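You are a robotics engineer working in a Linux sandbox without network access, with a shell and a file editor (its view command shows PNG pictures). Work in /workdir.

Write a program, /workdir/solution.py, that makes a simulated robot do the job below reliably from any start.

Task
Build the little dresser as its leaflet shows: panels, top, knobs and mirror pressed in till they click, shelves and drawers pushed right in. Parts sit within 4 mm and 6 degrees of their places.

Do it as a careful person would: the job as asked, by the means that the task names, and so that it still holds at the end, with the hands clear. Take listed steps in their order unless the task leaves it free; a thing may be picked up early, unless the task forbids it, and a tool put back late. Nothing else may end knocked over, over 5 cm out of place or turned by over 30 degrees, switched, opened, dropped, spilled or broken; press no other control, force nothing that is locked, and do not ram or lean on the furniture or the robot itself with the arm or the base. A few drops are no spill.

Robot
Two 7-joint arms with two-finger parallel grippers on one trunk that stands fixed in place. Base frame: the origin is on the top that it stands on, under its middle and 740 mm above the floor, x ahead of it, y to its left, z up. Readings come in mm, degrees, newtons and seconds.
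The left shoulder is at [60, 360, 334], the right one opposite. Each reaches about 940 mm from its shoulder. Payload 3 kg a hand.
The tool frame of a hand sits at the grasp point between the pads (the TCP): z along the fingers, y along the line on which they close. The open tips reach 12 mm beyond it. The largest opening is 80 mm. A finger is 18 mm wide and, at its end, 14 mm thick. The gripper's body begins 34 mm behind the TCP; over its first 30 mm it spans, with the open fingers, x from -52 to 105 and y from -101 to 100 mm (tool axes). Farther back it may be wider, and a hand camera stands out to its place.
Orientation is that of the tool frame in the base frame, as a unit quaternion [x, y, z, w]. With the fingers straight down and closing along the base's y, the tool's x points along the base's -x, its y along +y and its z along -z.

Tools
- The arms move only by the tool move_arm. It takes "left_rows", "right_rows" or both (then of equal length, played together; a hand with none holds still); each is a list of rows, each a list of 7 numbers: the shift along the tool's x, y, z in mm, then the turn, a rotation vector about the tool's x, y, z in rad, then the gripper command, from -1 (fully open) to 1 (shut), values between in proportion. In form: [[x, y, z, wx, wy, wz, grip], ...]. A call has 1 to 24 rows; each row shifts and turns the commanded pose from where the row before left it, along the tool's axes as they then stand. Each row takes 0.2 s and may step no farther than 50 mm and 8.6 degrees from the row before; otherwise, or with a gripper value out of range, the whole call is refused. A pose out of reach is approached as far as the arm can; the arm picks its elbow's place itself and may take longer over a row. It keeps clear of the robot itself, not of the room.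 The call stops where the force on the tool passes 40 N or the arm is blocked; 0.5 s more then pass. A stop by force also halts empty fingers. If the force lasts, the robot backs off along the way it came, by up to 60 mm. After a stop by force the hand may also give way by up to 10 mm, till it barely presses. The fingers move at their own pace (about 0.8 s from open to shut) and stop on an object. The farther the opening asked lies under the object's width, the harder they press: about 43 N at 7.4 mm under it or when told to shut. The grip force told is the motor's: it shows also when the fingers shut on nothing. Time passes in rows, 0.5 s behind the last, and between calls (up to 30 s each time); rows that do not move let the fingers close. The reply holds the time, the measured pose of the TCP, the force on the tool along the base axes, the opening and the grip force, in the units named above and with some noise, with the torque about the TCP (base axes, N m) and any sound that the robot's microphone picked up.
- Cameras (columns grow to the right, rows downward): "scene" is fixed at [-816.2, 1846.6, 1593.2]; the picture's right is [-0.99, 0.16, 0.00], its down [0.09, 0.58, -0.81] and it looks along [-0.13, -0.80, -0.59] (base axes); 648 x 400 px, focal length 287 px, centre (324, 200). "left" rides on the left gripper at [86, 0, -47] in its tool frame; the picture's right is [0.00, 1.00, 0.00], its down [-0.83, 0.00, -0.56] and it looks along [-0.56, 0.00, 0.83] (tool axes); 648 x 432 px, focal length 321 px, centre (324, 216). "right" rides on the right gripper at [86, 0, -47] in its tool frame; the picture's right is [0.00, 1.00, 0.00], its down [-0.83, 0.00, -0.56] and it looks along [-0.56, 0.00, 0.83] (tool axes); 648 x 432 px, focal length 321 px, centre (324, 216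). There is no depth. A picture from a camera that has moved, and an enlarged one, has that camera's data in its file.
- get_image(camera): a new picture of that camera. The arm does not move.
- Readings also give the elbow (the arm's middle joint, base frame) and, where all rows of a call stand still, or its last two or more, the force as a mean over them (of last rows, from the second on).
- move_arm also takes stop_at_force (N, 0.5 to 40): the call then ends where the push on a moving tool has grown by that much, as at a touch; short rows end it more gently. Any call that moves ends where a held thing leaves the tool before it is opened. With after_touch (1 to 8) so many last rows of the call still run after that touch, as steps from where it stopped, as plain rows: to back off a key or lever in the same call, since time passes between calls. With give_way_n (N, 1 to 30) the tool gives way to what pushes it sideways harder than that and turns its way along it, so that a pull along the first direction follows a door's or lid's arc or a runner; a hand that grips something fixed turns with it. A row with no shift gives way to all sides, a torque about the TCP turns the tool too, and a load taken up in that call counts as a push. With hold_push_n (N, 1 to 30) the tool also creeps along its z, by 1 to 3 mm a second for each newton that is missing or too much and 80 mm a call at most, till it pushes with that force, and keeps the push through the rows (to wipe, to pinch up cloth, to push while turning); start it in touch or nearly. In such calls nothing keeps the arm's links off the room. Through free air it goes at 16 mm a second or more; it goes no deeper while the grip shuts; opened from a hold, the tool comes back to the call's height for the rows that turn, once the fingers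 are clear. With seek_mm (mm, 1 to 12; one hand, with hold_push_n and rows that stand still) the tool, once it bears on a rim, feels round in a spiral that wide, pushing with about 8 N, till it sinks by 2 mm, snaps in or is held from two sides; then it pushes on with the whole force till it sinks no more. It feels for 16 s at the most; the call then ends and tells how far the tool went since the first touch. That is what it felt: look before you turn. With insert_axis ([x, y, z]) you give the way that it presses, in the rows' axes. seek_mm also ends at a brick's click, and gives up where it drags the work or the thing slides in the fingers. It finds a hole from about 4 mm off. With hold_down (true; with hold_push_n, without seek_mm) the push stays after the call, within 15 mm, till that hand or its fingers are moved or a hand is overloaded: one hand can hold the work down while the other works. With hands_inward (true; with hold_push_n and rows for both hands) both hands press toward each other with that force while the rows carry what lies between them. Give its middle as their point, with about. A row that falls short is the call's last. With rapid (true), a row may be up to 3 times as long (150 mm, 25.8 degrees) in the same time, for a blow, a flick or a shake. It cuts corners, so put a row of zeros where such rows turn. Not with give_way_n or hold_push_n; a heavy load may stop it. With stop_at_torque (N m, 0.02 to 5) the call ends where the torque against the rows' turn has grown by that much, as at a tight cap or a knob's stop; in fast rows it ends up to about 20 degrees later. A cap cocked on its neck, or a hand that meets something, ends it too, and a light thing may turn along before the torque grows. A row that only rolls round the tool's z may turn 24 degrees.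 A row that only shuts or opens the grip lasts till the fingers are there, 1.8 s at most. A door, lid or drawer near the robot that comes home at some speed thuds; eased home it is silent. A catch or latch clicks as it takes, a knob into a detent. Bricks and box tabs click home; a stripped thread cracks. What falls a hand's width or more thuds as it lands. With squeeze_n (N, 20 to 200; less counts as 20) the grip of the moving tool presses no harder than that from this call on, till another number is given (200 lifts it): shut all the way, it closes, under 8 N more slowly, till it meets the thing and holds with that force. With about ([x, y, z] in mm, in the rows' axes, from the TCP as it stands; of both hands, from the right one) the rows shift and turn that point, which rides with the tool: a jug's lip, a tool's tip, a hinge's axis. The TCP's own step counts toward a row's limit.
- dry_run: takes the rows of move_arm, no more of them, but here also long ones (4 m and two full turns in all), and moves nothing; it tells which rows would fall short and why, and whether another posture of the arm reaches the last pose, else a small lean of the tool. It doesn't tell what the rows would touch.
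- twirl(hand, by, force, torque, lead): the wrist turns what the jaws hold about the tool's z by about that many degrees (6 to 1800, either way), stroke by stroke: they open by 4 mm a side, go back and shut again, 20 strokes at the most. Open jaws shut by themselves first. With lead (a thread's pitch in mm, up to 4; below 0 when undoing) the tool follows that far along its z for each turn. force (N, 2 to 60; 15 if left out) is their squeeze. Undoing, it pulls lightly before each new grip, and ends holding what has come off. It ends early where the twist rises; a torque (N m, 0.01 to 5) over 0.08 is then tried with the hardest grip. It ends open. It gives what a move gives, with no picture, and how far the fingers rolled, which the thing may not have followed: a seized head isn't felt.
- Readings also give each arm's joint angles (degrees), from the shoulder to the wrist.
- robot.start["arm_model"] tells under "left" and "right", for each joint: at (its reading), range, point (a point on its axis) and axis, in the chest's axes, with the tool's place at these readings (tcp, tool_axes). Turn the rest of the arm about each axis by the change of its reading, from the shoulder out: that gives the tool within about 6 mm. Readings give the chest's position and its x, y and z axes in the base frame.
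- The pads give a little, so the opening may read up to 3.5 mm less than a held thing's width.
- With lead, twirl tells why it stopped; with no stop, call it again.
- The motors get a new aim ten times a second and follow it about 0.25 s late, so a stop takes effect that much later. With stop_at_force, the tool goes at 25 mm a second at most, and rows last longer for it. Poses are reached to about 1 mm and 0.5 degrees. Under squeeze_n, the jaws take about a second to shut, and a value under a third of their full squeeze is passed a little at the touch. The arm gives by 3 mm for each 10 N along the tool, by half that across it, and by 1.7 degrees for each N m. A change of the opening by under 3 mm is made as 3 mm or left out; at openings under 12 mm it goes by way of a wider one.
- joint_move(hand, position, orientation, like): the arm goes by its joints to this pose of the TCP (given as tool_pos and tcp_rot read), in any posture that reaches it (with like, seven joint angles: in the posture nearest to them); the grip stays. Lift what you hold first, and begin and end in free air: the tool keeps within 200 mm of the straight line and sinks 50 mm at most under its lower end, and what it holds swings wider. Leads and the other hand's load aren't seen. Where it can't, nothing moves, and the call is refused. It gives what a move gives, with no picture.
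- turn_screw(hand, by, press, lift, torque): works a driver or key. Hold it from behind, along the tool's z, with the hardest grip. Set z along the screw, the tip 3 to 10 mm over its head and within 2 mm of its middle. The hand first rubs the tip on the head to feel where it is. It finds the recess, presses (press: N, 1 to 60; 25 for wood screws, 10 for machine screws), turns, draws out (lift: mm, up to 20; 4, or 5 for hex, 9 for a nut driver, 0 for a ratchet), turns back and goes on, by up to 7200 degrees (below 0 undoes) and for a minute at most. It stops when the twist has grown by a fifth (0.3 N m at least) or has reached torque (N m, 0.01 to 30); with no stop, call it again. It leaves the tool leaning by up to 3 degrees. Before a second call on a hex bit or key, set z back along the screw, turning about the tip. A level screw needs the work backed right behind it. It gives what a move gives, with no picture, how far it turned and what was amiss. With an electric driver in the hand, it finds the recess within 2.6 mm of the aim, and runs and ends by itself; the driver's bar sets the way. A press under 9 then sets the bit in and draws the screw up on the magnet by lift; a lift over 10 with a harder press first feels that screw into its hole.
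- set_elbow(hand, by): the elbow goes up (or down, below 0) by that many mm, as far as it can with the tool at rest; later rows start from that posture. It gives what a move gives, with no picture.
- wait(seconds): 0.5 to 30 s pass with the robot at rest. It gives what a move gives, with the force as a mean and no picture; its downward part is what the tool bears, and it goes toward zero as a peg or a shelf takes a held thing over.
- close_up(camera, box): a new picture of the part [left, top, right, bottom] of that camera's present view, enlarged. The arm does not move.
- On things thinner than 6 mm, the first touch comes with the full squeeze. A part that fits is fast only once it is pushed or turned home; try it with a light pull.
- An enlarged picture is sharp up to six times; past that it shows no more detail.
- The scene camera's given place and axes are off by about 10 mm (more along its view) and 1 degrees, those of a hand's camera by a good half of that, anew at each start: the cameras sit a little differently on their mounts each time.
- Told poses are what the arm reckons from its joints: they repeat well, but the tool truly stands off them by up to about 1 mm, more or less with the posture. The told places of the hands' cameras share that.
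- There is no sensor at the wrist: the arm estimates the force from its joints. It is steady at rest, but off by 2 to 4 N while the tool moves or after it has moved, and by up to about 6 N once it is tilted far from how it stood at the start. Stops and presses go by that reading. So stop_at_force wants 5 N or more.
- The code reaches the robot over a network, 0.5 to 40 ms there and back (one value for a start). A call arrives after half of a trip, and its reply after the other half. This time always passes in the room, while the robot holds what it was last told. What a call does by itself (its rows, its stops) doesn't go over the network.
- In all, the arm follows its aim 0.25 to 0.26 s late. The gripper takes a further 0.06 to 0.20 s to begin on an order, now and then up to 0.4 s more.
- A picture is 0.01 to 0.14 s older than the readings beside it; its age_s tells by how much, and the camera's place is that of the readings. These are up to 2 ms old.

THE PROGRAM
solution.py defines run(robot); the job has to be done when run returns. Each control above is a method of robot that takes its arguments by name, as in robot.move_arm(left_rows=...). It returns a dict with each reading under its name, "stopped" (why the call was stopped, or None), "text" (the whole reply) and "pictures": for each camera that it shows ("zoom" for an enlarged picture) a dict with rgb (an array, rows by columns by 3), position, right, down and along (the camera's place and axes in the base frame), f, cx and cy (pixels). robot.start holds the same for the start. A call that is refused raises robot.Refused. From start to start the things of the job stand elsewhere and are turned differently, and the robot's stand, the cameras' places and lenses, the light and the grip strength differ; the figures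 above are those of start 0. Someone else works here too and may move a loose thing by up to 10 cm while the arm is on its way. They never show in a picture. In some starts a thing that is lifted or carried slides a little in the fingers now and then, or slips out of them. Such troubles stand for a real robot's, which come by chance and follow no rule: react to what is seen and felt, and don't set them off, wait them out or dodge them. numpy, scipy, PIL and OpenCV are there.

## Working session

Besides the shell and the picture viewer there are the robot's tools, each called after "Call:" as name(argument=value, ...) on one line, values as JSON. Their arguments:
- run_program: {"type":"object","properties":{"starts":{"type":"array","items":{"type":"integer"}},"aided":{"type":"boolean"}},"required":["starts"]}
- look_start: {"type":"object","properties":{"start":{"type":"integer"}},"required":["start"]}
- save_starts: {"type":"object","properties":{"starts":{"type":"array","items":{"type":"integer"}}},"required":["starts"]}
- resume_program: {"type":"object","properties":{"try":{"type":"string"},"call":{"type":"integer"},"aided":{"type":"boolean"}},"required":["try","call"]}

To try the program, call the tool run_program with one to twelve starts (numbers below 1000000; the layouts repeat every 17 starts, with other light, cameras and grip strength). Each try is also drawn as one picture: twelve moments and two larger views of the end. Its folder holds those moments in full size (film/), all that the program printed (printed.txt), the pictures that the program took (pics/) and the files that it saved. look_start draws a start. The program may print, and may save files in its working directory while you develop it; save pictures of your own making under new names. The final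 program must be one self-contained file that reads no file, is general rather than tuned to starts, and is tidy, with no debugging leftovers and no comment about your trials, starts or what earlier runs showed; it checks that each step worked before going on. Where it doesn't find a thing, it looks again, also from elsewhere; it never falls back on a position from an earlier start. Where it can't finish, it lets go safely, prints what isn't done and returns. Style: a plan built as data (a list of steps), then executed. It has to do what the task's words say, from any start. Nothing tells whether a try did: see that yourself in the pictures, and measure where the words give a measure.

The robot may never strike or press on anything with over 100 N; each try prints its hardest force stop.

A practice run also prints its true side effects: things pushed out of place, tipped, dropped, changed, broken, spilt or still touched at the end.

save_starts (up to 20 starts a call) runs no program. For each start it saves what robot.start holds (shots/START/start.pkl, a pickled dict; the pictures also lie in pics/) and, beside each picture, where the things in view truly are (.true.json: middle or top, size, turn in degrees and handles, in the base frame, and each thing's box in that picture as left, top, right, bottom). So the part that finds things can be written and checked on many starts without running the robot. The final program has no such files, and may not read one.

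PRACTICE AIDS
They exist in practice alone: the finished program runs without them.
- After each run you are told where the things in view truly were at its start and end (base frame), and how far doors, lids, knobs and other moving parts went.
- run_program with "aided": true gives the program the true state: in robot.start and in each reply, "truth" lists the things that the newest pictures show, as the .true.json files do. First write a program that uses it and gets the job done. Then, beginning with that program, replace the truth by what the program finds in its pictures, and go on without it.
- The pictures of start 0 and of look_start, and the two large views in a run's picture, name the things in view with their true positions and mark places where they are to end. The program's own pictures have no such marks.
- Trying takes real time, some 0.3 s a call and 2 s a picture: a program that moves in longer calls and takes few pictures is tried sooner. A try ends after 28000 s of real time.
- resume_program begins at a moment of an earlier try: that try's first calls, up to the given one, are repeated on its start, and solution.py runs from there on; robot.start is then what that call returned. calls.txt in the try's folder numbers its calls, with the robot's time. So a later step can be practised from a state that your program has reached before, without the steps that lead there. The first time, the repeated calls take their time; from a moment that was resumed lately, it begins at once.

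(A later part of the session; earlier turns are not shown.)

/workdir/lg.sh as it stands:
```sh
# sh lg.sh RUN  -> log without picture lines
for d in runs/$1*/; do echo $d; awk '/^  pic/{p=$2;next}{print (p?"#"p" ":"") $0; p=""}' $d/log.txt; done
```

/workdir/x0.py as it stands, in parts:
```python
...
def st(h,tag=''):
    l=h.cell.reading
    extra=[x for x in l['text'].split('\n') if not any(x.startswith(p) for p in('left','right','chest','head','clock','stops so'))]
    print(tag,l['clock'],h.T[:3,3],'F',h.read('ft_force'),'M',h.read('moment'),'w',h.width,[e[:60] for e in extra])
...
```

Call:
run_program(starts=[18,19,20,21,22,23,24,26,27,28,29,30])

```text
start 18: the program ran to its end; ended at 992 s after 845 calls; force stops 4, the hardest at 43 N; side effects: none; picture: runs/038_start18/film.png
truly, at the start (base frame, mm): dresser plinth middle [408.0, 26.0, 9.0], turned -28.0 degrees; slide-in shelf middle [530.0, 276.0, 49.0], turned -13.0 degrees; slide-in shelf middle [520.0, 236.0, 49.0], turned -13.0 degrees; little drawer middle [420.0, -149.0, 19.0], turned 171.0 degrees; little drawer middle [216.0, -212.0, 19.0], turned 163.0 degrees; back panel middle [559.0, 395.0, 80.0], turned -13.0 degrees; side panel middle [549.0, 355.0, 80.0], turned -103.0 degrees; side panel middle [539.0, 316.0, 80.0], turned -103.0 degrees; dresser top middle [362.0, 309.0, 14.0], turned 87.0 degrees; round mirror middle [511.0, 196.0, 57.0], turned -13.0 degrees; dresser leaflet middle [644.0, -65.0, 133.0], turned -90.0 degrees; panel block middle [535.0, 296.0, 10.0], turned -103.0 degrees; knob block middle [426.0, -241.0, 9.0], turned -89.0 degrees; dish divider middle [265.0, 495.0, 35.0], turned -180.0 degrees; dish divider middle [265.0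, 535.0, 35.0], turned -180.0 degrees; white corner tray middle [469.0, -440.0, 15.0], turned -90.0 degrees
truly, at the end (base frame, mm): dresser plinth middle [443.0, 118.0, 54.0], turned 150.0 degrees; slide-in shelf middle [398.0, 39.0, 57.0], turned 150.0 degrees; slide-in shelf middle [419.0, 75.0, 57.0], turned -30.0 degrees; little drawer middle [409.0, 57.0, 62.0], turned 150.0 degrees; little drawer middle [394.0, -135.0, 19.0], turned 105.0 degrees; little drawer middle [430.0, 94.0, 62.0], turned 150.0 degrees; back panel middle [409.0, 58.0, 10.0], turned 150.0 degrees; side panel middle [357.0, 87.0, 57.0], turned -30.0 degrees; side panel middle [460.0, 29.0, 57.0], turned -30.0 degrees; dresser top middle [371.0, -8.0, 54.0], turned 150.0 degrees; drawer knob middle [426.0, -241.0, 20.0], turned -89.0 degrees; drawer knob middle [523.0, -260.0, 8.0], turned 110.0 degrees; round mirror middle [510.0, 196.0, 57.0], turned -13.0 degrees
press the back panel in: the back jams
press the back panel in: the back jams
press the back panel in: the back jams
press the back panel in: the back jams
push drawer 2 in: the right hand did not get where it should
push drawer 2 in: the drawer is not where it was
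push drawer 3 in: no grip gets the drawer to its place
push drawer 3 in: no grip gets the drawer to its place
FAILED 11

start 19: the program ran to its end; ended at 1160 s after 1023 calls; force stops 0; side effects: none; picture: runs/038_start19/film.png
truly, at the start (base frame, mm): dresser plinth middle [301.0, 79.0, 9.0], turned 1.0 degrees; slide-in shelf middle [512.0, 288.0, 49.0], turned 19.0 degrees; slide-in shelf middle [526.0, 249.0, 49.0], turned 19.0 degrees; little drawer middle [268.0, -94.0, 19.0], turned 154.0 degrees; little drawer middle [430.0, -75.0, 19.0], turned 177.0 degrees; back panel middle [472.0, 404.0, 80.0], turned 19.0 degrees; side panel middle [485.0, 365.0, 80.0], turned -71.0 degrees; side panel middle [499.0, 327.0, 80.0], turned -71.0 degrees; dresser top middle [302.0, 274.0, 14.0], turned 79.0 degrees; drawer knob middle [467.0, -235.0, 8.0], turned 145.0 degrees; round mirror middle [539.0, 211.0, 57.0], turned 19.0 degrees; dresser leaflet middle [620.0, -88.0, 133.0], turned -91.0 degrees; panel block middle [505.0, 307.0, 10.0], turned -71.0 degrees; knob block middle [422.0, -205.0, 9.0], turned -83.0 degrees; dish divider middle [265.0, 495.0, 35.0], turned -180.0 degrees; dish divider middle [265.0, 535.0, 35.0], turned -180.0 degrees
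truly, at the end (base frame, mm): dresser plinth middle [350.0, 100.0, 9.0], turned 89.0 degrees; little drawer middle [359.0, 99.0, 121.0], turned 90.0 degrees; little drawer middle [357.0, 100.0, 79.0], turned 90.0 degrees; little drawer middle [357.0, 99.0, 37.0], turned 90.0 degrees; back panel middle [306.0, 100.0, 79.0], turned 90.0 degrees; side panel middle [353.0, 159.0, 79.0], turned -90.0 degrees; side panel middle [352.0, 41.0, 79.0], turned -90.0 degrees; dresser top middle [350.0, 100.0, 154.0], turned 90.0 degrees; drawer knob middle [405.0, 100.0, 79.0], turned -90.0 degrees; drawer knob middle [405.0, 99.0, 37.0], turned -90.0 degrees; drawer knob middle [407.0, 99.0, 121.0], turned -90.0 degrees; round mirror middle [326.0, 100.0, 206.0], turned -91.0 degrees
press the top on: the right hand did not get where it should
press the top on: the top is not where it was
press knob 3 in: no grip gets the knob to its place

start 20: the program ran to its end; ended at 1023 s after 925 calls; force stops 0; side effects: none; picture: runs/038_start20/film.png
truly, at the start (base frame, mm): dresser plinth middle [233.0, 89.0, 9.0], turned -98.0 degrees; slide-in shelf middle [446.0, 232.0, 49.0], turned -4.0 degrees; slide-in shelf middle [443.0, 191.0, 49.0], turned -4.0 degrees; little drawer middle [200.0, -77.0, 19.0], turned -175.0 degrees; little drawer middle [442.0, -45.0, 19.0], turned 166.0 degrees; little drawer middle [210.0, -226.0, 19.0], turned -152.0 degrees; back panel middle [455.0, 355.0, 80.0], turned -4.0 degrees; side panel middle [452.0, 314.0, 80.0], turned -94.0 degrees; side panel middle [449.0, 273.0, 80.0], turned -94.0 degrees; dresser top middle [278.0, 279.0, 14.0], turned -78.0 degrees; drawer knob middle [380.0, -230.0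, 20.0], turned -90.0 degrees; drawer knob middle [463.0, -270.0, 8.0], turned -90.0 degrees; round mirror middle [440.0, 150.0, 57.0], turned -4.0 degrees; dresser leaflet middle [641.0, -51.0, 133.0], turned -89.0 degrees; knob block middle [430.0, -230.0, 9.0], turned -90.0 degrees; dish divider middle [265.0, 495.0, 35.0], turned -180.0 degrees
truly, at the end (base frame, mm): dresser plinth middle [338.0, 60.0, 9.0], turned 75.0 degrees; little drawer middle [346.0, 59.0, 121.0], turned 75.0 degrees; little drawer middle [346.0, 59.0, 37.0], turned 75.0 degrees; little drawer middle [346.0, 58.0, 79.0], turned 75.0 degrees; back panel middle [296.0, 72.0, 79.0], turned -105.0 degrees; side panel middle [356.0, 116.0, 79.0], turned 75.0 degrees; side panel middle [326.0, 3.0, 79.0], turned 75.0 degrees; dresser top middle [338.0, 60.0, 154.0], turned 75.0 degrees; drawer knob middle [392.0, 47.0, 37.0], turned -105.0 degrees; drawer knob middle [392.0, 47.0, 121.0], turned -105.0 degrees; drawer knob middle [392.0, 46.0, 79.0], turned 75.0 degrees; round mirror middle [315.0, 67.0, 206.0], turned -105.0 degrees
lay it on its back: the right arm found no free way
slide shelf 1 in: the right arm found no free way
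REFUSED joint_move it found no way there; nothing moved {'hand': 'right', 'position': [278.63, 70.12, 249.79], 'orientation': [0.73, -0.56, -0.3, -0.23], 'like': [37.61, -10.65, 21.24, 149.09, 83.15, 34.31, -115.71]} [[-3.0, -50.0, 1.0, 115.0, 1.0, 110.0, -170.0], [30.0, -1.0, 3.0, 156.0, 94.0, 36.0, 38.0]]

start 21: the program ran to its end; ended at 1259 s after 1012 calls; force stops 0; side effects: none; picture: runs/038_start21/film.png
truly, at the start (base frame, mm): dresser plinth middle [341.0, 462.0, 9.0], turned 151.0 degrees; slide-in shelf middle [497.0, 671.0, 49.0], turned -8.0 degrees; slide-in shelf middle [492.0, 630.0, 49.0], turned -8.0 degrees; little drawer middle [236.0, 303.0, 19.0], turned 180.0 degrees; little drawer middle [444.0, 301.0, 19.0], turned 179.0 degrees; little drawer middle [284.0, 149.0, 19.0], turned -179.0 degrees; back panel middle [514.0, 793.0, 80.0], turned -8.0 degrees; side panel middle [508.0, 752.0, 80.0], turned -98.0 degrees; side panel middle [503.0, 712.0, 80.0], turned -98.0 degrees; dresser top middle [182.0, 661.0, 14.0], turned -104.0 degrees; drawer knob middle [451.0, 125.0, 8.0], turned -118.0 degrees; drawer knob middle [512.0, 86.0, 8.0], turned 35.0 degrees; round mirror middle [486.0, 590.0, 57.0], turned -8.0 degrees; white corner tray middle [469.0, -40.0, 15.0], turned -90.0 degrees; dish divider middle [265.0, 895.0, 35.0], turned -180.0 degrees; brush cup middle [155.0, 907.0, 23.0], turned -90.0 degrees
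truly, at the end (base frame, mm): dresser plinth middle [338.0, 677.0, 54.0], turned 61.0 degrees; slide-in shelf middle [295.0, 702.0, 57.0], turned 60.0 degrees; little drawer middle [241.0, 732.0, 62.0], turned 61.0 degrees; little drawer middle [314.0, 691.0, 62.0], turned 61.0 degrees; little drawer middle [277.0, 713.0, 62.0], turned 60.0 degrees; side panel middle [306.0, 763.0, 57.0], turned 61.0 degrees; side panel middle [249.0, 660.0, 57.0], turned 61.0 degrees; dresser top middle [212.0, 748.0, 54.0], turned 61.0 degrees; drawer knob middle [314.0, 691.0, 109.0], turned -60.0 degrees; drawer knob middle [277.0, 713.0, 109.0], turned -154.0 degrees; drawer knob middle [325.0, 120.0, 8.0], turned 60.0 degrees; round mirror middle [486.0, 590.0, 57.0], turned -8.0 degrees
REFUSED joint_move it found no way there; nothing moved {'hand': 'left', 'position': [450.1, 392.75, 111.25], 'orientation': [0.18, 0.97, 0.1, 0.09], 'like': [-1.09, 1.91, -10.89, 160.03, -57.52, 7.6, 23.87]} [[-4.0, 7.0, -11.0, 161.0, -133.0, -22.0, 30.0], [2.0, -50.0, -1.0, 115.0, -0.0, 110.0, -139.0]]
REFUSED joint_move it found no way there; nothing moved {'hand': 'left', 'position': [292.8, 158.09, 183.9], 'orientation': [0.5, 0.87, 0.0, -0.0], 'like': [-71.54, 87.15, 102.63, 163.99, -77.01, 90.74, 32.73]} [[-63.0, 69.0, 98.0, 148.0, -57.0, 93.0, 29.0], [2.0, -50.0, -1.0, 115.0, -0.0, 110.0, -139.0]]
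REFUSED joint_move it found no way there; nothing moved {'hand': 'left', 'position': [292.8, 158.09, 183.9], 'orientation': [0.5, 0.87, 0.0, -0.0], 'like': [-71.54, 87.15, 102.63, 163.99, -77.01, 90.74, 32.73]} [[-82.0, 57.0, 112.0, 166.0, -62.0, 63.0, 24.0], [2.0, -50.0, -1.0, 115.0, -0.0, 110.0, -139.0]]
REFUSED joint_move it found no way there; nothing moved {'hand': 'left', 'position': [292.8, 158.09, 183.9], 'orientation': [0.5, 0.87, 0.0, -0.0], 'like': [-71.54, 87.15, 102.63, 163.99, -77.01, 90.74, 32.73]} [[-82.0, 57.0, 111.0, 166.0, -61.0, 63.0, 23.0], [2.0, -50.0, -1.0, 115.0, -0.0, 110.0, -139.0]]
REFUSED joint_move it found no way there; nothing moved {'hand': 'left', 'position': [292.8, 158.09, 183.9], 'orientation': [0.5, 0.87, 0.0, -0.0], 'like': [-71.54, 87.15, 102.63, 163.99, -77.01, 90.74, 32.73]} [[-82.0, 57.0, 111.0, 166.0, -62.0, 63.0, 23.0], [2.0, -50.0, -1.0, 115.0, -0.0, 110.0, -139.0]]
push drawer 3 in: the left arm found no free way
REFUSED joint_move it found no way there; nothing moved {'hand': 'left', 'position': [292.8, 158.09, 183.9], 'orientation': [0.5, 0.87, 0.0, -0.0], 'like': [-75.74, 71.83, 105.66, 164.86, -70.16, 76.5, 29.13]} [[-82.0, 57.0, 111.0, 166.0, -62.0, 63.0, 23.0], [2.0, -50.0, -1.0, 115.0, -0.0, 110.0, -139.0]]
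push drawer 3 in: the plinth is not where it was
push drawer 3 in: the plinth is not where it was
push drawer 3 in: the plinth is not where it was
press knob 2 in: the knob is not between the fingers
press knob 2 in: the knob is not where it was
press knob 3 in: the knob has slid in the fingers
press knob 3 in: no grip gets the knob to its place
press knob 3 in: no grip gets the knob to its place
FAILED 14

start 22: the program ran to its end; ended at 736 s after 646 calls; force stops 0; side effects: none; picture: runs/038_start22/film.png
truly, at the start (base frame, mm): dresser plinth middle [319.0, 146.0, 9.0], turned -29.0 degrees; slide-in shelf middle [460.0, 395.0, 49.0], turned 29.0 degrees; slide-in shelf middle [480.0, 359.0, 49.0], turned 29.0 degrees; little drawer middle [423.0, 1.0, 19.0], turned -176.0 degrees; back panel middle [401.0, 503.0, 80.0], turned 29.0 degrees; side panel middle [421.0, 467.0, 80.0], turned -61.0 degrees; side panel middle [440.0, 431.0, 80.0], turned -61.0 degrees; dresser top middle [233.0, 455.0, 14.0], turned 167.0 degrees; drawer knob middle [480.0, -130.0, 20.0], turned -90.0 degrees; round mirror middle [499.0, 323.0, 57.0], turned 29.0 degrees; dresser leaflet middle [622.0, 15.0, 133.0], turned -88.0 degrees; dish divider middle [265.0, 595.0, 35.0], turned -180.0 degrees; dish divider middle [265.0, 635.0, 35.0], turned -180.0 degrees; panel block middle [450.0, 413.0, 10.0], turned -61.0 degrees; dish divider middle [265.0, 675.0, 35.0], turned -180.0 degrees; brush cup middle [155.0, 607.0, 23.0], turned -90.0 degrees
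truly, at the end (base frame, mm): dresser plinth middle [426.0, 140.0, 54.0], turned 90.0 degrees; slide-in shelf middle [335.0, 140.0, 57.0], turned -90.0 degrees; slide-in shelf middle [377.0, 140.0, 57.0], turned -90.0 degrees; little drawer middle [356.0, 140.0, 62.0], turned 90.0 degrees; little drawer middle [404.0, -30.0, 19.0], turned -177.0 degrees; little drawer middle [399.0, 140.0, 62.0], turned 90.0 degrees; back panel middle [357.0, 140.0, 10.0], turned 90.0 degrees; side panel middle [357.0, 199.0, 57.0], turned -90.0 degrees; side panel middle [357.0, 81.0, 57.0], turned -90.0 degrees; dresser top middle [281.0, 140.0, 54.0], turned 90.0 degrees; drawer knob middle [379.0, -187.0, 8.0], turned 53.0 degrees; drawer knob middle [422.0, -98.0, 8.0], turned 4.0 degrees; drawer knob middle [480.0, -130.0, 20.0], turned -90.0 degrees; round mirror middle [499.0, 323.0, 57.0], turned 29.0 degrees
REFUSED joint_move it found no way there; nothing moved {'hand': 'left', 'position': [324.94, 456.35, 161.71], 'orientation': [0.07, 0.93, -0.08, -0.34], 'like': [56.75, -6.18, -73.92, 148.68, -10.44, 74.87, -17.35]} [[55.0, 16.0, -87.0, 147.0, 6.0, 94.0, -8.0], [-0.0, -50.0, 0.0, 115.0, 0.0, 110.0, 22.0]]
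lay it on its back: the right arm found no free way
slide shelf 1 in: the right arm found no free way
slide shelf 1 in: the right arm found no free way
slide shelf 1 in: the right arm found no free way
push drawer 2 in: the right hand did not get where it should
push drawer 2 in: the drawer is not where it was
push drawer 3 in: no grip gets the drawer to its place
push drawer 3 in: no grip gets the drawer to its place
FAILED 11

start 23: the program ran to its end; ended at 376 s after 222 calls; force stops 0; side effects: none; picture: runs/038_start23/film.png
truly, at the start (base frame, mm): dresser plinth middle [295.0, 139.0, 9.0], turned -120.0 degrees; slide-in shelf middle [495.0, 375.0, 49.0], turned -1.0 degrees; slide-in shelf middle [494.0, 334.0, 49.0], turned -1.0 degrees; little drawer middle [250.0, -19.0, 19.0], turned 177.0 degrees; little drawer middle [425.0, -14.0, 19.0], turned -180.0 degrees; little drawer middle [256.0, -163.0, 19.0], turned 174.0 degrees; back panel middle [497.0, 498.0, 80.0], turned -1.0 degrees; side panel middle [497.0, 457.0, 80.0], turned -91.0 degrees; side panel middle [496.0, 416.0, 80.0], turned -91.0 degrees; dresser top middle [265.0, 412.0, 14.0], turned 26.0 degrees; drawer knob middle [380.0, -108.0, 20.0], turned -126.0 degrees; round mirror middle [494.0, 293.0, 57.0], turned -1.0 degrees; dresser leaflet middle [626.0, 31.0, 133.0], turned -90.0 degrees; dish divider middle [265.0, 595.0, 35.0], turned -180.0 degrees; panel block middle [495.0, 396.0, 10.0], turned -91.0 degrees; dish divider middle [265.0, 635.0, 35.0], turned -180.0 degrees
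truly, at the end (base frame, mm): dresser plinth middle [294.0, 138.0, 9.0], turned -120.0 degrees; slide-in shelf middle [495.0, 375.0, 49.0], turned -1.0 degrees; slide-in shelf middle [494.0, 334.0, 49.0], turned -1.0 degrees; little drawer middle [250.0, -19.0, 19.0], turned 177.0 degrees; little drawer middle [425.0, -14.0, 19.0], turned -180.0 degrees; little drawer middle [256.0, -163.0, 19.0], turned 174.0 degrees; back panel middle [332.0, 116.0, 79.0], turned -120.0 degrees; side panel middle [321.0, 190.0, 79.0], turned -120.0 degrees; side panel middle [262.0, 88.0, 79.0], turned -120.0 degrees; dresser top middle [265.0, 412.0, 14.0], turned 26.0 degrees; drawer knob middle [380.0, -108.0, 20.0], turned -126.0 degrees; drawer knob middle [421.0, -137.0, 20.0], turned -126.0 degrees; drawer knob middle [462.0, -166.0, 20.0], turned -126.0 degrees; round mirror middle [494.0, 293.0, 57.0], turned -1.0 degrees
press the top on: the right arm found no free way
press the top on: the right arm found no free way
press the top on: the right arm found no free way
press the top on: the right arm found no free way
press the top on: the right arm found no free way
press the top on: the right arm found no free way
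press the top on: the right arm found no free way
FAILED 4

start 24: the program ran to its end; ended at 736 s after 624 calls; force stops 0; side effects: none; picture: runs/038_start24/film.png
truly, at the start (base frame, mm): dresser plinth middle [238.0, 113.0, 9.0], turned 44.0 degrees; slide-in shelf middle [441.0, 237.0, 49.0], turned -3.0 degrees; slide-in shelf middle [439.0, 196.0, 49.0], turned -3.0 degrees; little drawer middle [200.0, -88.0, 19.0], turned 155.0 degrees; little drawer middle [420.0, -116.0, 19.0], turned -178.0 degrees; little drawer middle [228.0, -253.0, 19.0], turned 167.0 degrees; back panel middle [447.0, 360.0, 80.0], turned -3.0 degrees; side panel middle [445.0, 319.0, 80.0], turned -93.0 degrees; side panel middle [443.0, 278.0, 80.0], turned -93.0 degrees; dresser top middle [233.0, 328.0, 14.0], turned -71.0 degrees; round mirror middle [438.0, 155.0, 57.0], turned -3.0 degrees; dresser leaflet middle [646.0, -77.0, 133.0], turned -91.0 degrees; panel block middle [442.0, 257.0, 10.0], turned -93.0 degrees; dish divider middle [265.0, 495.0, 35.0], turned -180.0 degrees; dish divider middle [265.0, 535.0, 35.0], turned -180.0 degrees; dish divider middle [265.0, 575.0, 35.0], turned -180.0 degrees
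truly, at the end (base frame, mm): dresser plinth middle [447.0, 40.0, 54.0], turned 90.0 degrees; slide-in shelf middle [398.0, 41.0, 57.0], turned 90.0 degrees; slide-in shelf middle [356.0, 41.0, 57.0], turned -90.0 degrees; little drawer middle [417.0, 40.0, 62.0], turned 88.0 degrees; little drawer middle [444.0, -126.0, 19.0], turned 87.0 degrees; little drawer middle [242.0, -160.0, 19.0], turned 171.0 degrees; back panel middle [377.0, 40.0, 10.0], turned -90.0 degrees; side panel middle [378.0, 99.0, 57.0], turned -90.0 degrees; side panel middle [377.0, -19.0, 57.0], turned 90.0 degrees; dresser top middle [302.0, 41.0, 54.0], turned 90.0 degrees; drawer knob middle [396.0, -242.0, 20.0], turned -92.0 degrees; drawer knob middle [446.0, -243.0, 20.0], turned -92.0 degrees; drawer knob middle [477.0, -292.0, 8.0], turned -1.0 degrees; round mirror middle [437.0, 155.0, 57.0], turned -3.0 degrees
REFUSED joint_move it found no way there; nothing moved {'hand': 'right', 'position': [289.6, -360.03, 638.91], 'orientation': [0.27, 0.96, 0.01, 0.04], 'like': [0.0, -50.0, 0.0, 115.0, 0.0, 110.0, 31.8]} [[-6.0, -24.0, 1.0, 136.0, 0.0, 68.0, -5.0], [13.0, -16.0, 3.0, 101.0, -1.0, 92.0, 32.0]]
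REFUSED joint_move it found no way there; nothing moved {'hand': 'left', 'position': [234.19, 116.79, 190.0], 'orientation': [-0.42, 0.91, 0.0, 0.0], 'like': [-60.33, 85.75, 104.7, 165.43, -74.72, 89.55, -204.41]} [[-42.0, 68.0, 98.0, 154.0, -54.0, 93.0, -182.0], [-1.0, -50.0, 0.0, 115.0, 1.0, 110.0, 60.0]]
REFUSED joint_move it found no way there; nothing moved {'hand': 'left', 'position': [234.19, 116.79, 190.0], 'orientation': [-0.42, 0.91, 0.0, 0.0], 'like': [-60.33, 85.75, 104.7, 165.43, -74.72, 89.55, -204.41]} [[-42.0, 68.0, 98.0, 154.0, -54.0, 93.0, -182.0], [-1.0, -50.0, 0.0, 115.0, 1.0, 110.0, 60.0]]
REFUSED joint_move it found no way there; nothing moved {'hand': 'left', 'position': [234.19, 116.79, 190.0], 'orientation': [-0.42, 0.91, 0.0, 0.0], 'like': [-60.33, 85.75, 104.7, 165.43, -74.72, 89.55, -204.41]} [[-42.0, 68.0, 98.0, 154.0, -54.0, 93.0, -182.0], [-1.0, -50.0, 0.0, 115.0, 1.0, 110.0, 60.0]]
REFUSED joint_move it found no way there; nothing moved {'hand': 'left', 'position': [234.19, 116.79, 190.0], 'orientation': [-0.42, 0.91, 0.0, 0.0], 'like': [-60.33, 85.75, 104.7, 165.43, -74.72, 89.55, -204.41]} [[-42.0, 68.0, 98.0, 154.0, -54.0, 93.0, -182.0], [-1.0, -50.0, 0.0, 115.0, 1.0, 110.0, 60.0]]
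find the kit: the left arm found no free way
REFUSED joint_move it found no way there; nothing moved {'hand': 'right', 'position': [599.93, 159.41, 552.35], 'orientation': [-0.38, 0.91, -0.01, 0.17], 'like': [48.08, 49.48, -8.23, 14.59, -2.24, 98.07, -2.09]} [[0.0, -50.0, -0.0, 115.0, -0.0, 110.0, 70.0], [51.0, 52.0, 10.0, 32.0, -28.0, 87.0, -49.0]]
push drawer 2 in: the left hand did not get where it should
push drawer 2 in: the drawer is not where it was
push drawer 2 in: the left hand did not get where it should
push drawer 2 in: the drawer is not where it was
push drawer 2 in: no grip gets the drawer to its place
push drawer 2 in: no grip gets the drawer to its place
FAILED 10

start 26: the program ran to its end; ended at 1134 s after 1028 calls; force stops 0; side effects: none; picture: runs/038_start26/film.png
truly, at the start (base frame, mm): dresser plinth middle [247.0, 50.0, 9.0], turned -59.0 degrees; slide-in shelf middle [490.0, 270.0, 49.0], turned 6.0 degrees; slide-in shelf middle [494.0, 230.0, 49.0], turned 6.0 degrees; little drawer middle [263.0, -112.0, 19.0], turned 166.0 degrees; little drawer middle [415.0, -60.0, 19.0], turned 176.0 degrees; little drawer middle [238.0, -267.0, 19.0], turned 175.0 degrees; back panel middle [478.0, 393.0, 80.0], turned 6.0 degrees; side panel middle [482.0, 352.0, 80.0], turned -84.0 degrees; side panel middle [486.0, 311.0, 80.0], turned -84.0 degrees; dresser top middle [305.0, 320.0, 14.0], turned -27.0 degrees; drawer knob middle [482.0, -201.0, 8.0], turned 120.0 degrees; round mirror middle [498.0, 189.0, 57.0], turned 6.0 degrees; dresser leaflet middle [627.0, -95.0, 133.0], turned -88.0 degrees; panel block middle [488.0, 291.0, 10.0], turned -84.0 degrees; knob block middle [427.0, -244.0, 9.0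], turned -88.0 degrees; dish divider middle [265.0, 495.0, 35.0], turned -180.0 degrees
truly, at the end (base frame, mm): dresser plinth middle [373.0, 79.0, 9.0], turned 90.0 degrees; back panel middle [329.0, 79.0, 79.0], turned 90.0 degrees; side panel middle [376.0, 138.0, 79.0], turned -90.0 degrees; side panel middle [375.0, 20.0, 79.0], turned 90.0 degrees; dresser top middle [373.0, 79.0, 154.0], turned 90.0 degrees; drawer knob middle [429.0, 78.0, 121.0], turned -90.0 degrees; round mirror middle [349.0, 79.0, 206.0], turned -90.0 degrees
REFUSED joint_move it found no way there; nothing moved {'hand': 'left', 'position': [395.99, 255.15, 717.58], 'orientation': [-0.37, -0.54, -0.49, 0.58], 'like': [-0.89, -6.95, 44.05, 102.64, -89.76, 148.26, -84.2]} [[2.0, -21.0, 28.0, 107.0, -60.0, 136.0, -70.0], [-1.0, -50.0, 0.0, 115.0, 0.0, 110.0, 40.0]]
press the top on: the right arm was stopped on its way
press the top on: the top is not where it was
REFUSED joint_move it found no way there; nothing moved {'hand': 'left', 'position': [388.05, -123.84, 291.6], 'orientation': [0.09, 0.92, -0.29, 0.24], 'like': [75.04, 3.05, -9.43, 137.33, 59.33, -7.6, -6.52]} [[66.0, 19.0, 3.0, 123.0, 86.0, 2.0, 19.0], [1.0, -50.0, -0.0, 115.0, -0.0, 110.0, -34.0]]
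REFUSED joint_move it found no way there; nothing moved {'hand': 'left', 'position': [270.71, -146.18, 186.29], 'orientation': [0.47, 0.83, -0.25, 0.18], 'like': [79.23, 10.04, -4.76, 134.95, 93.93, 5.96, -76.22]} [[67.0, 3.0, -2.0, 138.0, 56.0, -8.0, -3.0], [1.0, -50.0, -0.0, 115.0, -0.0, 110.0, -34.0]]
press knob 2 in: no grip gets the knob to its place

start 27: the program ran to its end; ended at 751 s after 657 calls; force stops 0; side effects: none; picture: runs/038_start27/film.png
truly, at the start (base frame, mm): dresser plinth middle [393.0, 31.0, 9.0], turned -24.0 degrees; slide-in shelf middle [493.0, 295.0, 49.0], turned -6.0 degrees; slide-in shelf middle [488.0, 254.0, 49.0], turned -6.0 degrees; little drawer middle [411.0, -113.0, 19.0], turned -179.0 degrees; little drawer middle [199.0, -208.0, 19.0], turned 149.0 degrees; back panel middle [506.0, 417.0, 80.0], turned -6.0 degrees; side panel middle [502.0, 377.0, 80.0], turned -96.0 degrees; side panel middle [497.0, 336.0, 80.0], turned -96.0 degrees; dresser top middle [305.0, 214.0, 14.0], turned 17.0 degrees; round mirror middle [484.0, 214.0, 57.0], turned -6.0 degrees; dresser leaflet middle [623.0, -62.0, 133.0], turned -92.0 degrees; panel block middle [495.0, 316.0, 10.0], turned -96.0 degrees; dish divider middle [265.0, 495.0, 35.0], turned -180.0 degrees; dish divider middle [265.0, 535.0, 35.0], turned -180.0 degrees; dish divider middle [265.0, 575.0, 35.0], turned -180.0 degrees; divider block middle [265.0, 555.0, 9.0], turned -90.0 degrees
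truly, at the end (base frame, mm): dresser plinth middle [457.0, 33.0, 54.0], turned 73.0 degrees; slide-in shelf middle [370.0, 59.0, 57.0], turned -107.0 degrees; slide-in shelf middle [409.0, 47.0, 57.0], turned -107.0 degrees; little drawer middle [177.0, -75.0, 19.0], turned -172.0 degrees; little drawer middle [389.0, 54.0, 62.0], turned 73.0 degrees; little drawer middle [430.0, 40.0, 62.0], turned 73.0 degrees; back panel middle [390.0, 53.0, 10.0], turned 73.0 degrees; side panel middle [373.0, -4.0, 57.0], turned -107.0 degrees; side panel middle [407.0, 109.0, 57.0], turned 73.0 degrees; dresser top middle [318.0, 75.0, 54.0], turned 73.0 degrees; drawer knob middle [358.0, -251.0, 8.0], turned 81.0 degrees; drawer knob middle [420.0, -212.0, 20.0], turned -86.0 degrees; drawer knob middle [482.0, -268.0, 8.0], turned 122.0 degrees; round mirror middle [484.0, 214.0, 57.0], turned -6.0 degrees
lay it on its back: the right hand did not get where it should
lay it on its back: the plinth is not where it was
push drawer 2 in: the left hand did not get where it should
push drawer 2 in: the drawer is not where it was
push drawer 3 in: no grip gets the drawer to its place
push drawer 3 in: no grip gets the drawer to its place
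FAILED 11

start 28: the program ran to its end; ended at 672 s after 581 calls; force stops 0; side effects: none; picture: runs/038_start28/film.png
truly, at the start (base frame, mm): dresser plinth middle [425.0, 92.0, 9.0], turned 173.0 degrees; slide-in shelf middle [492.0, 293.0, 49.0], turned 10.0 degrees; slide-in shelf middle [499.0, 253.0, 49.0], turned 10.0 degrees; little drawer middle [166.0, 7.0, 19.0], turned -178.0 degrees; little drawer middle [441.0, -81.0, 19.0], turned 173.0 degrees; little drawer middle [184.0, -165.0, 19.0], turned -152.0 degrees; back panel middle [470.0, 414.0, 80.0], turned 10.0 degrees; side panel middle [477.0, 374.0, 80.0], turned -80.0 degrees; side panel middle [484.0, 334.0, 80.0], turned -80.0 degrees; dresser top middle [209.0, 195.0, 14.0], turned -72.0 degrees; round mirror middle [506.0, 213.0, 57.0], turned 10.0 degrees; dresser leaflet middle [644.0, -65.0, 133.0], turned -90.0 degrees; panel block middle [488.0, 314.0, 10.0], turned -80.0 degrees; knob block middle [430.0, -230.0, 9.0], turned -90.0 degrees; dish divider middle [265.0, 495.0, 35.0], turned -180.0 degrees; dish divider middle [265.0, 535.0, 35.0], turned -180.0 degrees
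truly, at the end (base frame, mm): dresser plinth middle [486.0, 61.0, 54.0], turned 89.0 degrees; slide-in shelf middle [394.0, 62.0, 57.0], turned -90.0 degrees; slide-in shelf middle [436.0, 61.0, 57.0], turned -91.0 degrees; little drawer middle [210.0, 57.0, 19.0], turned -173.0 degrees; little drawer middle [415.0, 61.0, 62.0], turned 89.0 degrees; little drawer middle [455.0, 61.0, 62.0], turned 90.0 degrees; back panel middle [416.0, 61.0, 10.0], turned -91.0 degrees; side panel middle [416.0, 120.0, 57.0], turned 89.0 degrees; side panel middle [415.0, 2.0, 57.0], turned 89.0 degrees; dresser top middle [340.0, 62.0, 54.0], turned 89.0 degrees; drawer knob middle [388.0, -298.0, 8.0], turned -7.0 degrees; drawer knob middle [423.0, -196.0, 8.0], turned 106.0 degrees; drawer knob middle [455.0, -269.0, 8.0], turned 76.0 degrees; round mirror middle [506.0, 213.0, 57.0], turned 10.0 degrees
push drawer 2 in: the drawer is not where it was
push drawer 3 in: no grip gets the drawer to its place
push drawer 3 in: no grip gets the drawer to its place
FAILED 11

start 29: the program ran to its end; ended at 1001 s after 886 calls; force stops 0; side effects: none; picture: runs/038_start29/film.png
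truly, at the start (base frame, mm): dresser plinth middle [308.0, 28.0, 9.0], turned -176.0 degrees; slide-in shelf middle [561.0, 278.0, 49.0], turned 10.0 degrees; slide-in shelf middle [568.0, 238.0, 49.0], turned 10.0 degrees; little drawer middle [265.0, -123.0, 19.0], turned 177.0 degrees; little drawer middle [444.0, -106.0, 19.0], turned 180.0 degrees; little drawer middle [220.0, -247.0, 19.0], turned -165.0 degrees; back panel middle [541.0, 400.0, 80.0], turned 10.0 degrees; side panel middle [548.0, 359.0, 80.0], turned -80.0 degrees; side panel middle [555.0, 319.0, 80.0], turned -80.0 degrees; dresser top middle [290.0, 281.0, 14.0], turned 31.0 degrees; round mirror middle [575.0, 198.0, 57.0], turned 10.0 degrees; dresser leaflet middle [631.0, -103.0, 133.0], turned -89.0 degrees; panel block middle [558.0, 299.0, 10.0], turned -80.0 degrees; knob block middle [424.0, -223.0, 9.0], turned -87.0 degrees; dish divider middle [265.0, 495.0, 35.0], turned -180.0 degrees; dish divider middle [265.0, 535.0, 35.0], turned -180.0 degrees
truly, at the end (base frame, mm): dresser plinth middle [464.0, 80.0, 54.0], turned 90.0 degrees; slide-in shelf middle [415.0, 80.0, 57.0], turned -90.0 degrees; slide-in shelf middle [373.0, 79.0, 57.0], turned 90.0 degrees; little drawer middle [436.0, 80.0, 62.0], turned 90.0 degrees; little drawer middle [352.0, 79.0, 62.0], turned 90.0 degrees; little drawer middle [394.0, 80.0, 62.0], turned 90.0 degrees; back panel middle [395.0, 80.0, 10.0], turned -90.0 degrees; side panel middle [395.0, 139.0, 57.0], turned 90.0 degrees; side panel middle [395.0, 21.0, 57.0], turned 90.0 degrees; dresser top middle [319.0, 80.0, 54.0], turned 90.0 degrees; drawer knob middle [436.0, 80.0, 109.0], turned 89.0 degrees; drawer knob middle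 [614.0, 123.0, 8.0], turned -119.0 degrees; drawer knob middle [334.0, -98.0, 8.0], turned -58.0 degrees; round mirror middle [575.0, 198.0, 57.0], turned 10.0 degrees
press knob 1 in: the knob is not between the fingers
press knob 1 in: the knob is not where it was
press knob 2 in: the knob has slid in the fingers
press knob 2 in: the knob has slid in the fingers
press knob 2 in: the knob has slid in the fingers
press knob 2 in: the knob has slid in the fingers
press knob 2 in: the knob has slid in the fingers
press knob 2 in: no grip gets the knob to its place
press knob 2 in: no grip gets the knob to its place
FAILED 13
REFUSED joint_move it found no way there; nothing moved {'hand': 'right', 'position': [509.18, -59.59, 354.45], 'orientation': [-0.52, 0.75, -0.08, 0.41], 'like': [60.56, -4.26, -10.56, 131.81, 104.26, -20.81, -133.75]} [[51.0, -88.0, -36.0, 167.0, -40.0, 96.0, -136.0], [44.0, 4.0, -1.0, 134.0, 54.0, 19.0, -155.0]]

start 30: the program ran to its end; ended at 1225 s after 1112 calls; force stops 2, the hardest at 43 N; side effects: none; picture: runs/038_start30/film.png
truly, at the start (base frame, mm): dresser plinth middle [427.0, 76.0, 9.0], turned -165.0 degrees; slide-in shelf middle [403.0, 280.0, 49.0], turned -14.0 degrees; slide-in shelf middle [394.0, 240.0, 49.0], turned -14.0 degrees; little drawer middle [250.0, -77.0, 19.0], turned 153.0 degrees; little drawer middle [421.0, -67.0, 19.0], turned 173.0 degrees; little drawer middle [181.0, -214.0, 19.0], turned -179.0 degrees; back panel middle [432.0, 399.0, 80.0], turned -14.0 degrees; side panel middle [423.0, 359.0, 80.0], turned -104.0 degrees; side panel middle [413.0, 319.0, 80.0], turned -104.0 degrees; dresser top middle [164.0, 99.0, 14.0], turned 44.0 degrees; round mirror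 middle [384.0, 200.0, 57.0], turned -14.0 degrees; dresser leaflet middle [644.0, -65.0, 133.0], turned -90.0 degrees; panel block middle [408.0, 299.0, 10.0], turned -104.0 degrees; knob block middle [423.0, -221.0, 9.0], turned -88.0 degrees; dish divider middle [265.0, 495.0, 35.0], turned -180.0 degrees
truly, at the end (base frame, mm): dresser plinth middle [429.0, 82.0, 9.0], turned 89.0 degrees; slide-in shelf middle [431.0, 82.0, 58.0], turned 89.0 degrees; slide-in shelf middle [431.0, 82.0, 100.0], turned 89.0 degrees; little drawer middle [436.0, 81.0, 37.0], turned 89.0 degrees; little drawer middle [437.0, 82.0, 121.0], turned 89.0 degrees; little drawer middle [436.0, 82.0, 79.0], turned 89.0 degrees; back panel middle [385.0, 82.0, 79.0], turned -91.0 degrees; side panel middle [431.0, 23.0, 79.0], turned -90.0 degrees; dresser top middle [429.0, 82.0, 154.0], turned 89.0 degrees; drawer knob middle [484.0, 81.0, 79.0], turned 89.0 degrees; drawer knob middle [485.0, 82.0, 121.0], turned 89.0 degrees; drawer knob middle [484.0, 80.0, 37.0], turned -91.0 degrees; round mirror middle [305.0, 100.0, 3.0], turned 68.0 degrees
REFUSED joint_move it found no way there; nothing moved {'hand': 'left', 'position': [161.63, -106.47, 124.48], 'orientation': [0.8, 0.46, -0.33, 0.19], 'like': [70.38, 9.38, 3.25, 145.13, 104.78, 31.54, -144.17]} [[69.0, 9.0, 10.0, 129.0, 104.0, 6.0, 68.0], [2.0, -50.0, -0.0, 115.0, -1.0, 110.0, -198.0]]
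push drawer 3 in: the left arm does not reach
press the mirror in: the mirror has slid in the fingers
press the mirror in: the mirror is not home
press the mirror in: the mirror is not home
press the mirror in: the mirror is not home
press the mirror in: the mirror is not home
press the mirror in: the mirror is not home
press the mirror in: the mirror is not home
FAILED 17
```

```bash
cd /workdir; for d in runs/038*/; do echo "$(basename $d)"; awk '/^  pic/{p=$2} /^==/{s=$2} /^carry/{c=$2" "$3" "$5$6$7" "$8" "$9" "$10} /held thing left|^LOST|pop|thud|crack|^again/{l=substr($0,1,120); sub(/stopped in row [0-9]* /,"",l); print "   ",s,"#"p,substr(l,1,80),(/LOST/?c:"")}' $d/log.txt | head -12; done
```

```text
038_start18
    0 #17 again knob block 0.81 [426.2 -241.8 0.0 0.0 0.0 -88.3] 
    10 #95 again drawer 0.74 [437.0 -124.2 37.0 -75.8 58.0 -58.0] 
038_start19
    0 #17 again knob block 0.78 [421.2 -205.3 0.0 0.0 0.0 96.7] 
    4 #40   STOP 246.30 (right hand): the held thing left the tool; the commanded pose is  
    4 #40 LOST top 7.40 ['heard: snap', 'heard: snap'] top right [0.024.028.0 -127.3 -127.3 -0.0]
    4 #42 again top 0.91 [286.0 276.4 0.0 0.0 0.0 76.0] 
038_start20
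    0 #17 again knob block 0.79 [429.5 -229.6 0.0 -0.0 -0.0 -90.0] 
038_start21
    0 #27 again knob block 0.73 [433.0 176.9 0.0 0.0 0.0 90.3] 
    11 #93 again plinth 0.08 [184.4 745.0 54.0 -69.2 -69.4 69.4] 
    11 #94 again plinth 0.16 [166.9 719.9 -0.0 0.0 0.0 -89.9] 
    11 #96 again plinth 0.23 [243.5 731.0 54.0 -52.9 90.2 -90.2] 
    11 #97 again plinth 0.28 [352.5 687.0 54.0 -80.7 -47.2 47.2] 
    11 #99 again plinth 0.07 [370.9 803.5 -0.0 -0.0 -0.0 -90.2] 
    11 #100 again plinth 0.08 [122.2 865.8 54.0 -67.9 -71.4 71.4] 
    11 #102 again plinth 0.15 [225.1 1091.4 54.0 -83.0 -41.1 41.1] 
    11 #103 again plinth 0.12 [166.1 1138.9 -0.0 0.0 0.0 -21.3] 
    11 #105 again plinth 0.09 [147.2 447.0 54.0 -62.5 -78.9 78.9] 
    11 #106 again plinth 0.10 [51.3 424.7 -0.0 0.0 0.0 -76.8] 
    11 #108 again plinth 0.70 [344.8 672.9 54.0 -80.7 -47.3 47.3] 
038_start22
    0 #17 again knob block 0.80 [429.1 -130.7 0.0 0.0 0.0 89.7] 
    10 #68 again drawer 0.70 [404.9 14.5 37.0 -90.0 -2.7 2.7] 
038_start23
    0 #17 again knob block 0.73 [421.2 -136.6 0.0 0.0 0.0 54.5] 
038_start24
    0 #27 again knob block 0.87 [446.6 -243.3 0.0 -0.0 -0.0 -92.2] 
    10 #78 again drawer 0.76 [249.5 -116.2 37.0 -89.8 7.4 -7.4] 
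    10 #82   STOP 709.10 (left hand): the held thing left the tool; the commanded pose is n 
    10 #82 LOST drawer 0.00 ['heard: snap', 'heard: snap'] drawer left [-50.027.0-26.4 80.2 -80.2 61.5]
    10 #84 again drawer 0.78 [489.1 -128.6 37.0 -68.0 71.3 -71.3] 
038_start26
    0 #17 again knob block 0.81 [427.0 -243.5 0.0 0.0 0.0 -88.5] 
    4 #39   STOP 274.60 stopped (right hand): the held thing left the tool; the commanded  
    4 #39 LOST top 0.00 ['heard: snap', 'heard: snap'] top right [0.024.028.0 -127.3 -127.3 -0.0]
    4 #41 again top 0.92 [325.0 357.2 0.0 0.0 0.0 -10.8] 
038_start27
    0 #17 again knob block 0.79 [420.4 -211.0 0.0 0.0 0.0 -85.3] 
    6 #46   STOP 348.90 (right hand): the held thing left the tool; the commanded pose is  
    6 #46 LOST plinth 17.90 ['heard: snap', 'heard: snap'] plinth left [-0.024.0168.0 -127.3 -127.3 -0.0]
    6 #48 again plinth 0.84 [415.1 46.0 0.0 0.0 0.0 73.3] 
    10 #71 again drawer 0.70 [171.8 -31.5 37.0 -89.8 -6.7 6.7] 
038_start28
    0 #17 again knob block 0.76 [430.2 -229.2 0.0 0.0 0.0 -89.8] 
    10 #67 again drawer 0.80 [204.6 102.1 37.0 -89.9 -6.0 6.0] 
038_start29
    0 #17 again knob block 0.81 [424.1 -223.3 0.0 0.0 0.0 -87.1] 
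    13 #129   TEXT 968.10 ['heard: thud'] 
038_start30
    0 #17 again knob block 0.79 [422.8 -221.4 0.0 0.0 0.0 -87.8] 
    17 #124   TEXT 1166.90 ['heard: thud'] 
```

```bash
cd /workdir && cat > st.sh <<'E'
# sh st.sh RUN STEP [width] -> log of one step
sh lg.sh $1 | sed -n "/^== $2 /,/^done $2 /p" | sed 's/stopped in row \([0-9]*\) (\([lr]\)[a-z]* hand): the force on the tool changed.*row.s lin[e]*/row\1\2/; s/; the commanded pose is now the measured one//' | cut -c1-${3:-170}
E
for s in 18 22 27 28; do echo "-- $s"; sh st.sh 038_start$s 10 | head -9; done
```

```text
-- 18
== 10 push drawer 2 in
carry drawer left 6.79 [0.0 28.0 -87.2 90.0 0.0 0.0] [382.9 -128.5 0.0 61.5 80.2 80.2]
#89 measure drawer 0.83 [0.3 1.2 -0.4 0.0 0.1 -0.5]
grip drawer left 2.90 [0.9 -0.1 -0.0 -0.0 -0.4 -0.3]
#90 in hand drawer 0.89 [-0.7 0.0 0.6 0.1 -0.3 0.1]
set down [-0.8 -0.5 -0.3 -0.0 -0.3 0.2]
#91 measure drawer 0.89 [-0.5 0.7 -0.3 0.1 0.0 -0.3]
carry drawer right 9.47 [-50.0 27.0 -26.4 80.2 -80.2 61.5] [350.8 -124.0 88.9 -0.0 -0.0 -150.0]
#92 measure drawer 0.78 [-0.3 -0.9 0.4 0.0 0.0 0.4]
-- 22
== 10 push drawer 2 in
carry drawer right 6.24 [50.0 27.0 -44.4 69.3 69.3 -69.3] [397.1 -11.5 0.0 75.7 -58.1 -58.1]
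#65 measure drawer 0.78 [0.2 1.0 -0.3 -0.0 0.0 -0.8]
  STOP 568.70 row4r 10 [44.7 22.4 3.4 140.4 -4.6 17.5 -40.5] [373.3 -1.5 44.8 130.1 -124.0 0.2] [0.6 0.6 1.4]
TROUBLE the right hand did not get where it should
carry drawer right 7.33 [50.0 27.0 -26.4 69.3 69.3 -69.3] [397.1 -8.5 0.0 61.5 -80.2 -80.2]
#66 measure drawer 0.19 [-0.0 -3.2 -0.0 -0.0 0.0 -0.4]
measure drawer 0.41 [-20.9 -4.2 0.1 -0.0 0.0 -0.3]
TROUBLE the drawer is not where it was
-- 27
== 10 push drawer 2 in
carry drawer left 8.54 [0.0 28.0 -87.2 89.4 11.8 11.8] [211.4 111.4 0.0 41.8 100.8 100.8]
#68 measure drawer 0.89 [-0.2 0.7 0.0 -0.0 -0.0 -0.1]
  STOP 598.40 row3l 10 [64.0 18.4 5.0 144.2 33.0 24.5 46.7] [207.3 -49.3 51.1 12.8 -164.5 1.5] [0.7 -0.1 1.5]
TROUBLE the left hand did not get where it should
carry drawer left 8.63 [0.0 28.0 -87.2 90.0 0.0 0.0] [211.4 111.4 0.0 41.8 100.8 100.8]
#69 measure drawer 0.12 [0.7 0.9 0.0 0.0 0.0 -0.4]
measure drawer 0.14 [12.1 18.8 0.0 -0.0 0.0 -0.7]
TROUBLE the drawer is not where it was
-- 28
== 10 push drawer 2 in
carry drawer right 9.07 [-50.0 28.0 -34.0 100.8 100.8 -41.8] [236.0 109.2 88.9 0.0 0.0 120.0]
#65 measure drawer 0.03 [-0.3 1.3 -0.0 0.0 -0.0 0.4]
measure drawer 0.03 [-9.9 6.7 -0.0 -0.0 -0.0 0.1]
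TROUBLE the drawer is not where it was
#67 again drawer 0.80 [204.6 102.1 37.0 -89.9 -6.0 6.0]
carry drawer left 7.22 [0.0 28.0 -87.2 90.0 0.0 0.0] [358.5 -97.8 0.0 52.4 90.7 90.7]
#68 measure drawer 0.77 [0.1 -1.2 0.2 0.0 -0.0 0.1]
grip drawer left 2.80 [0.4 -0.0 -0.2 0.0 0.1 -0.1]
```

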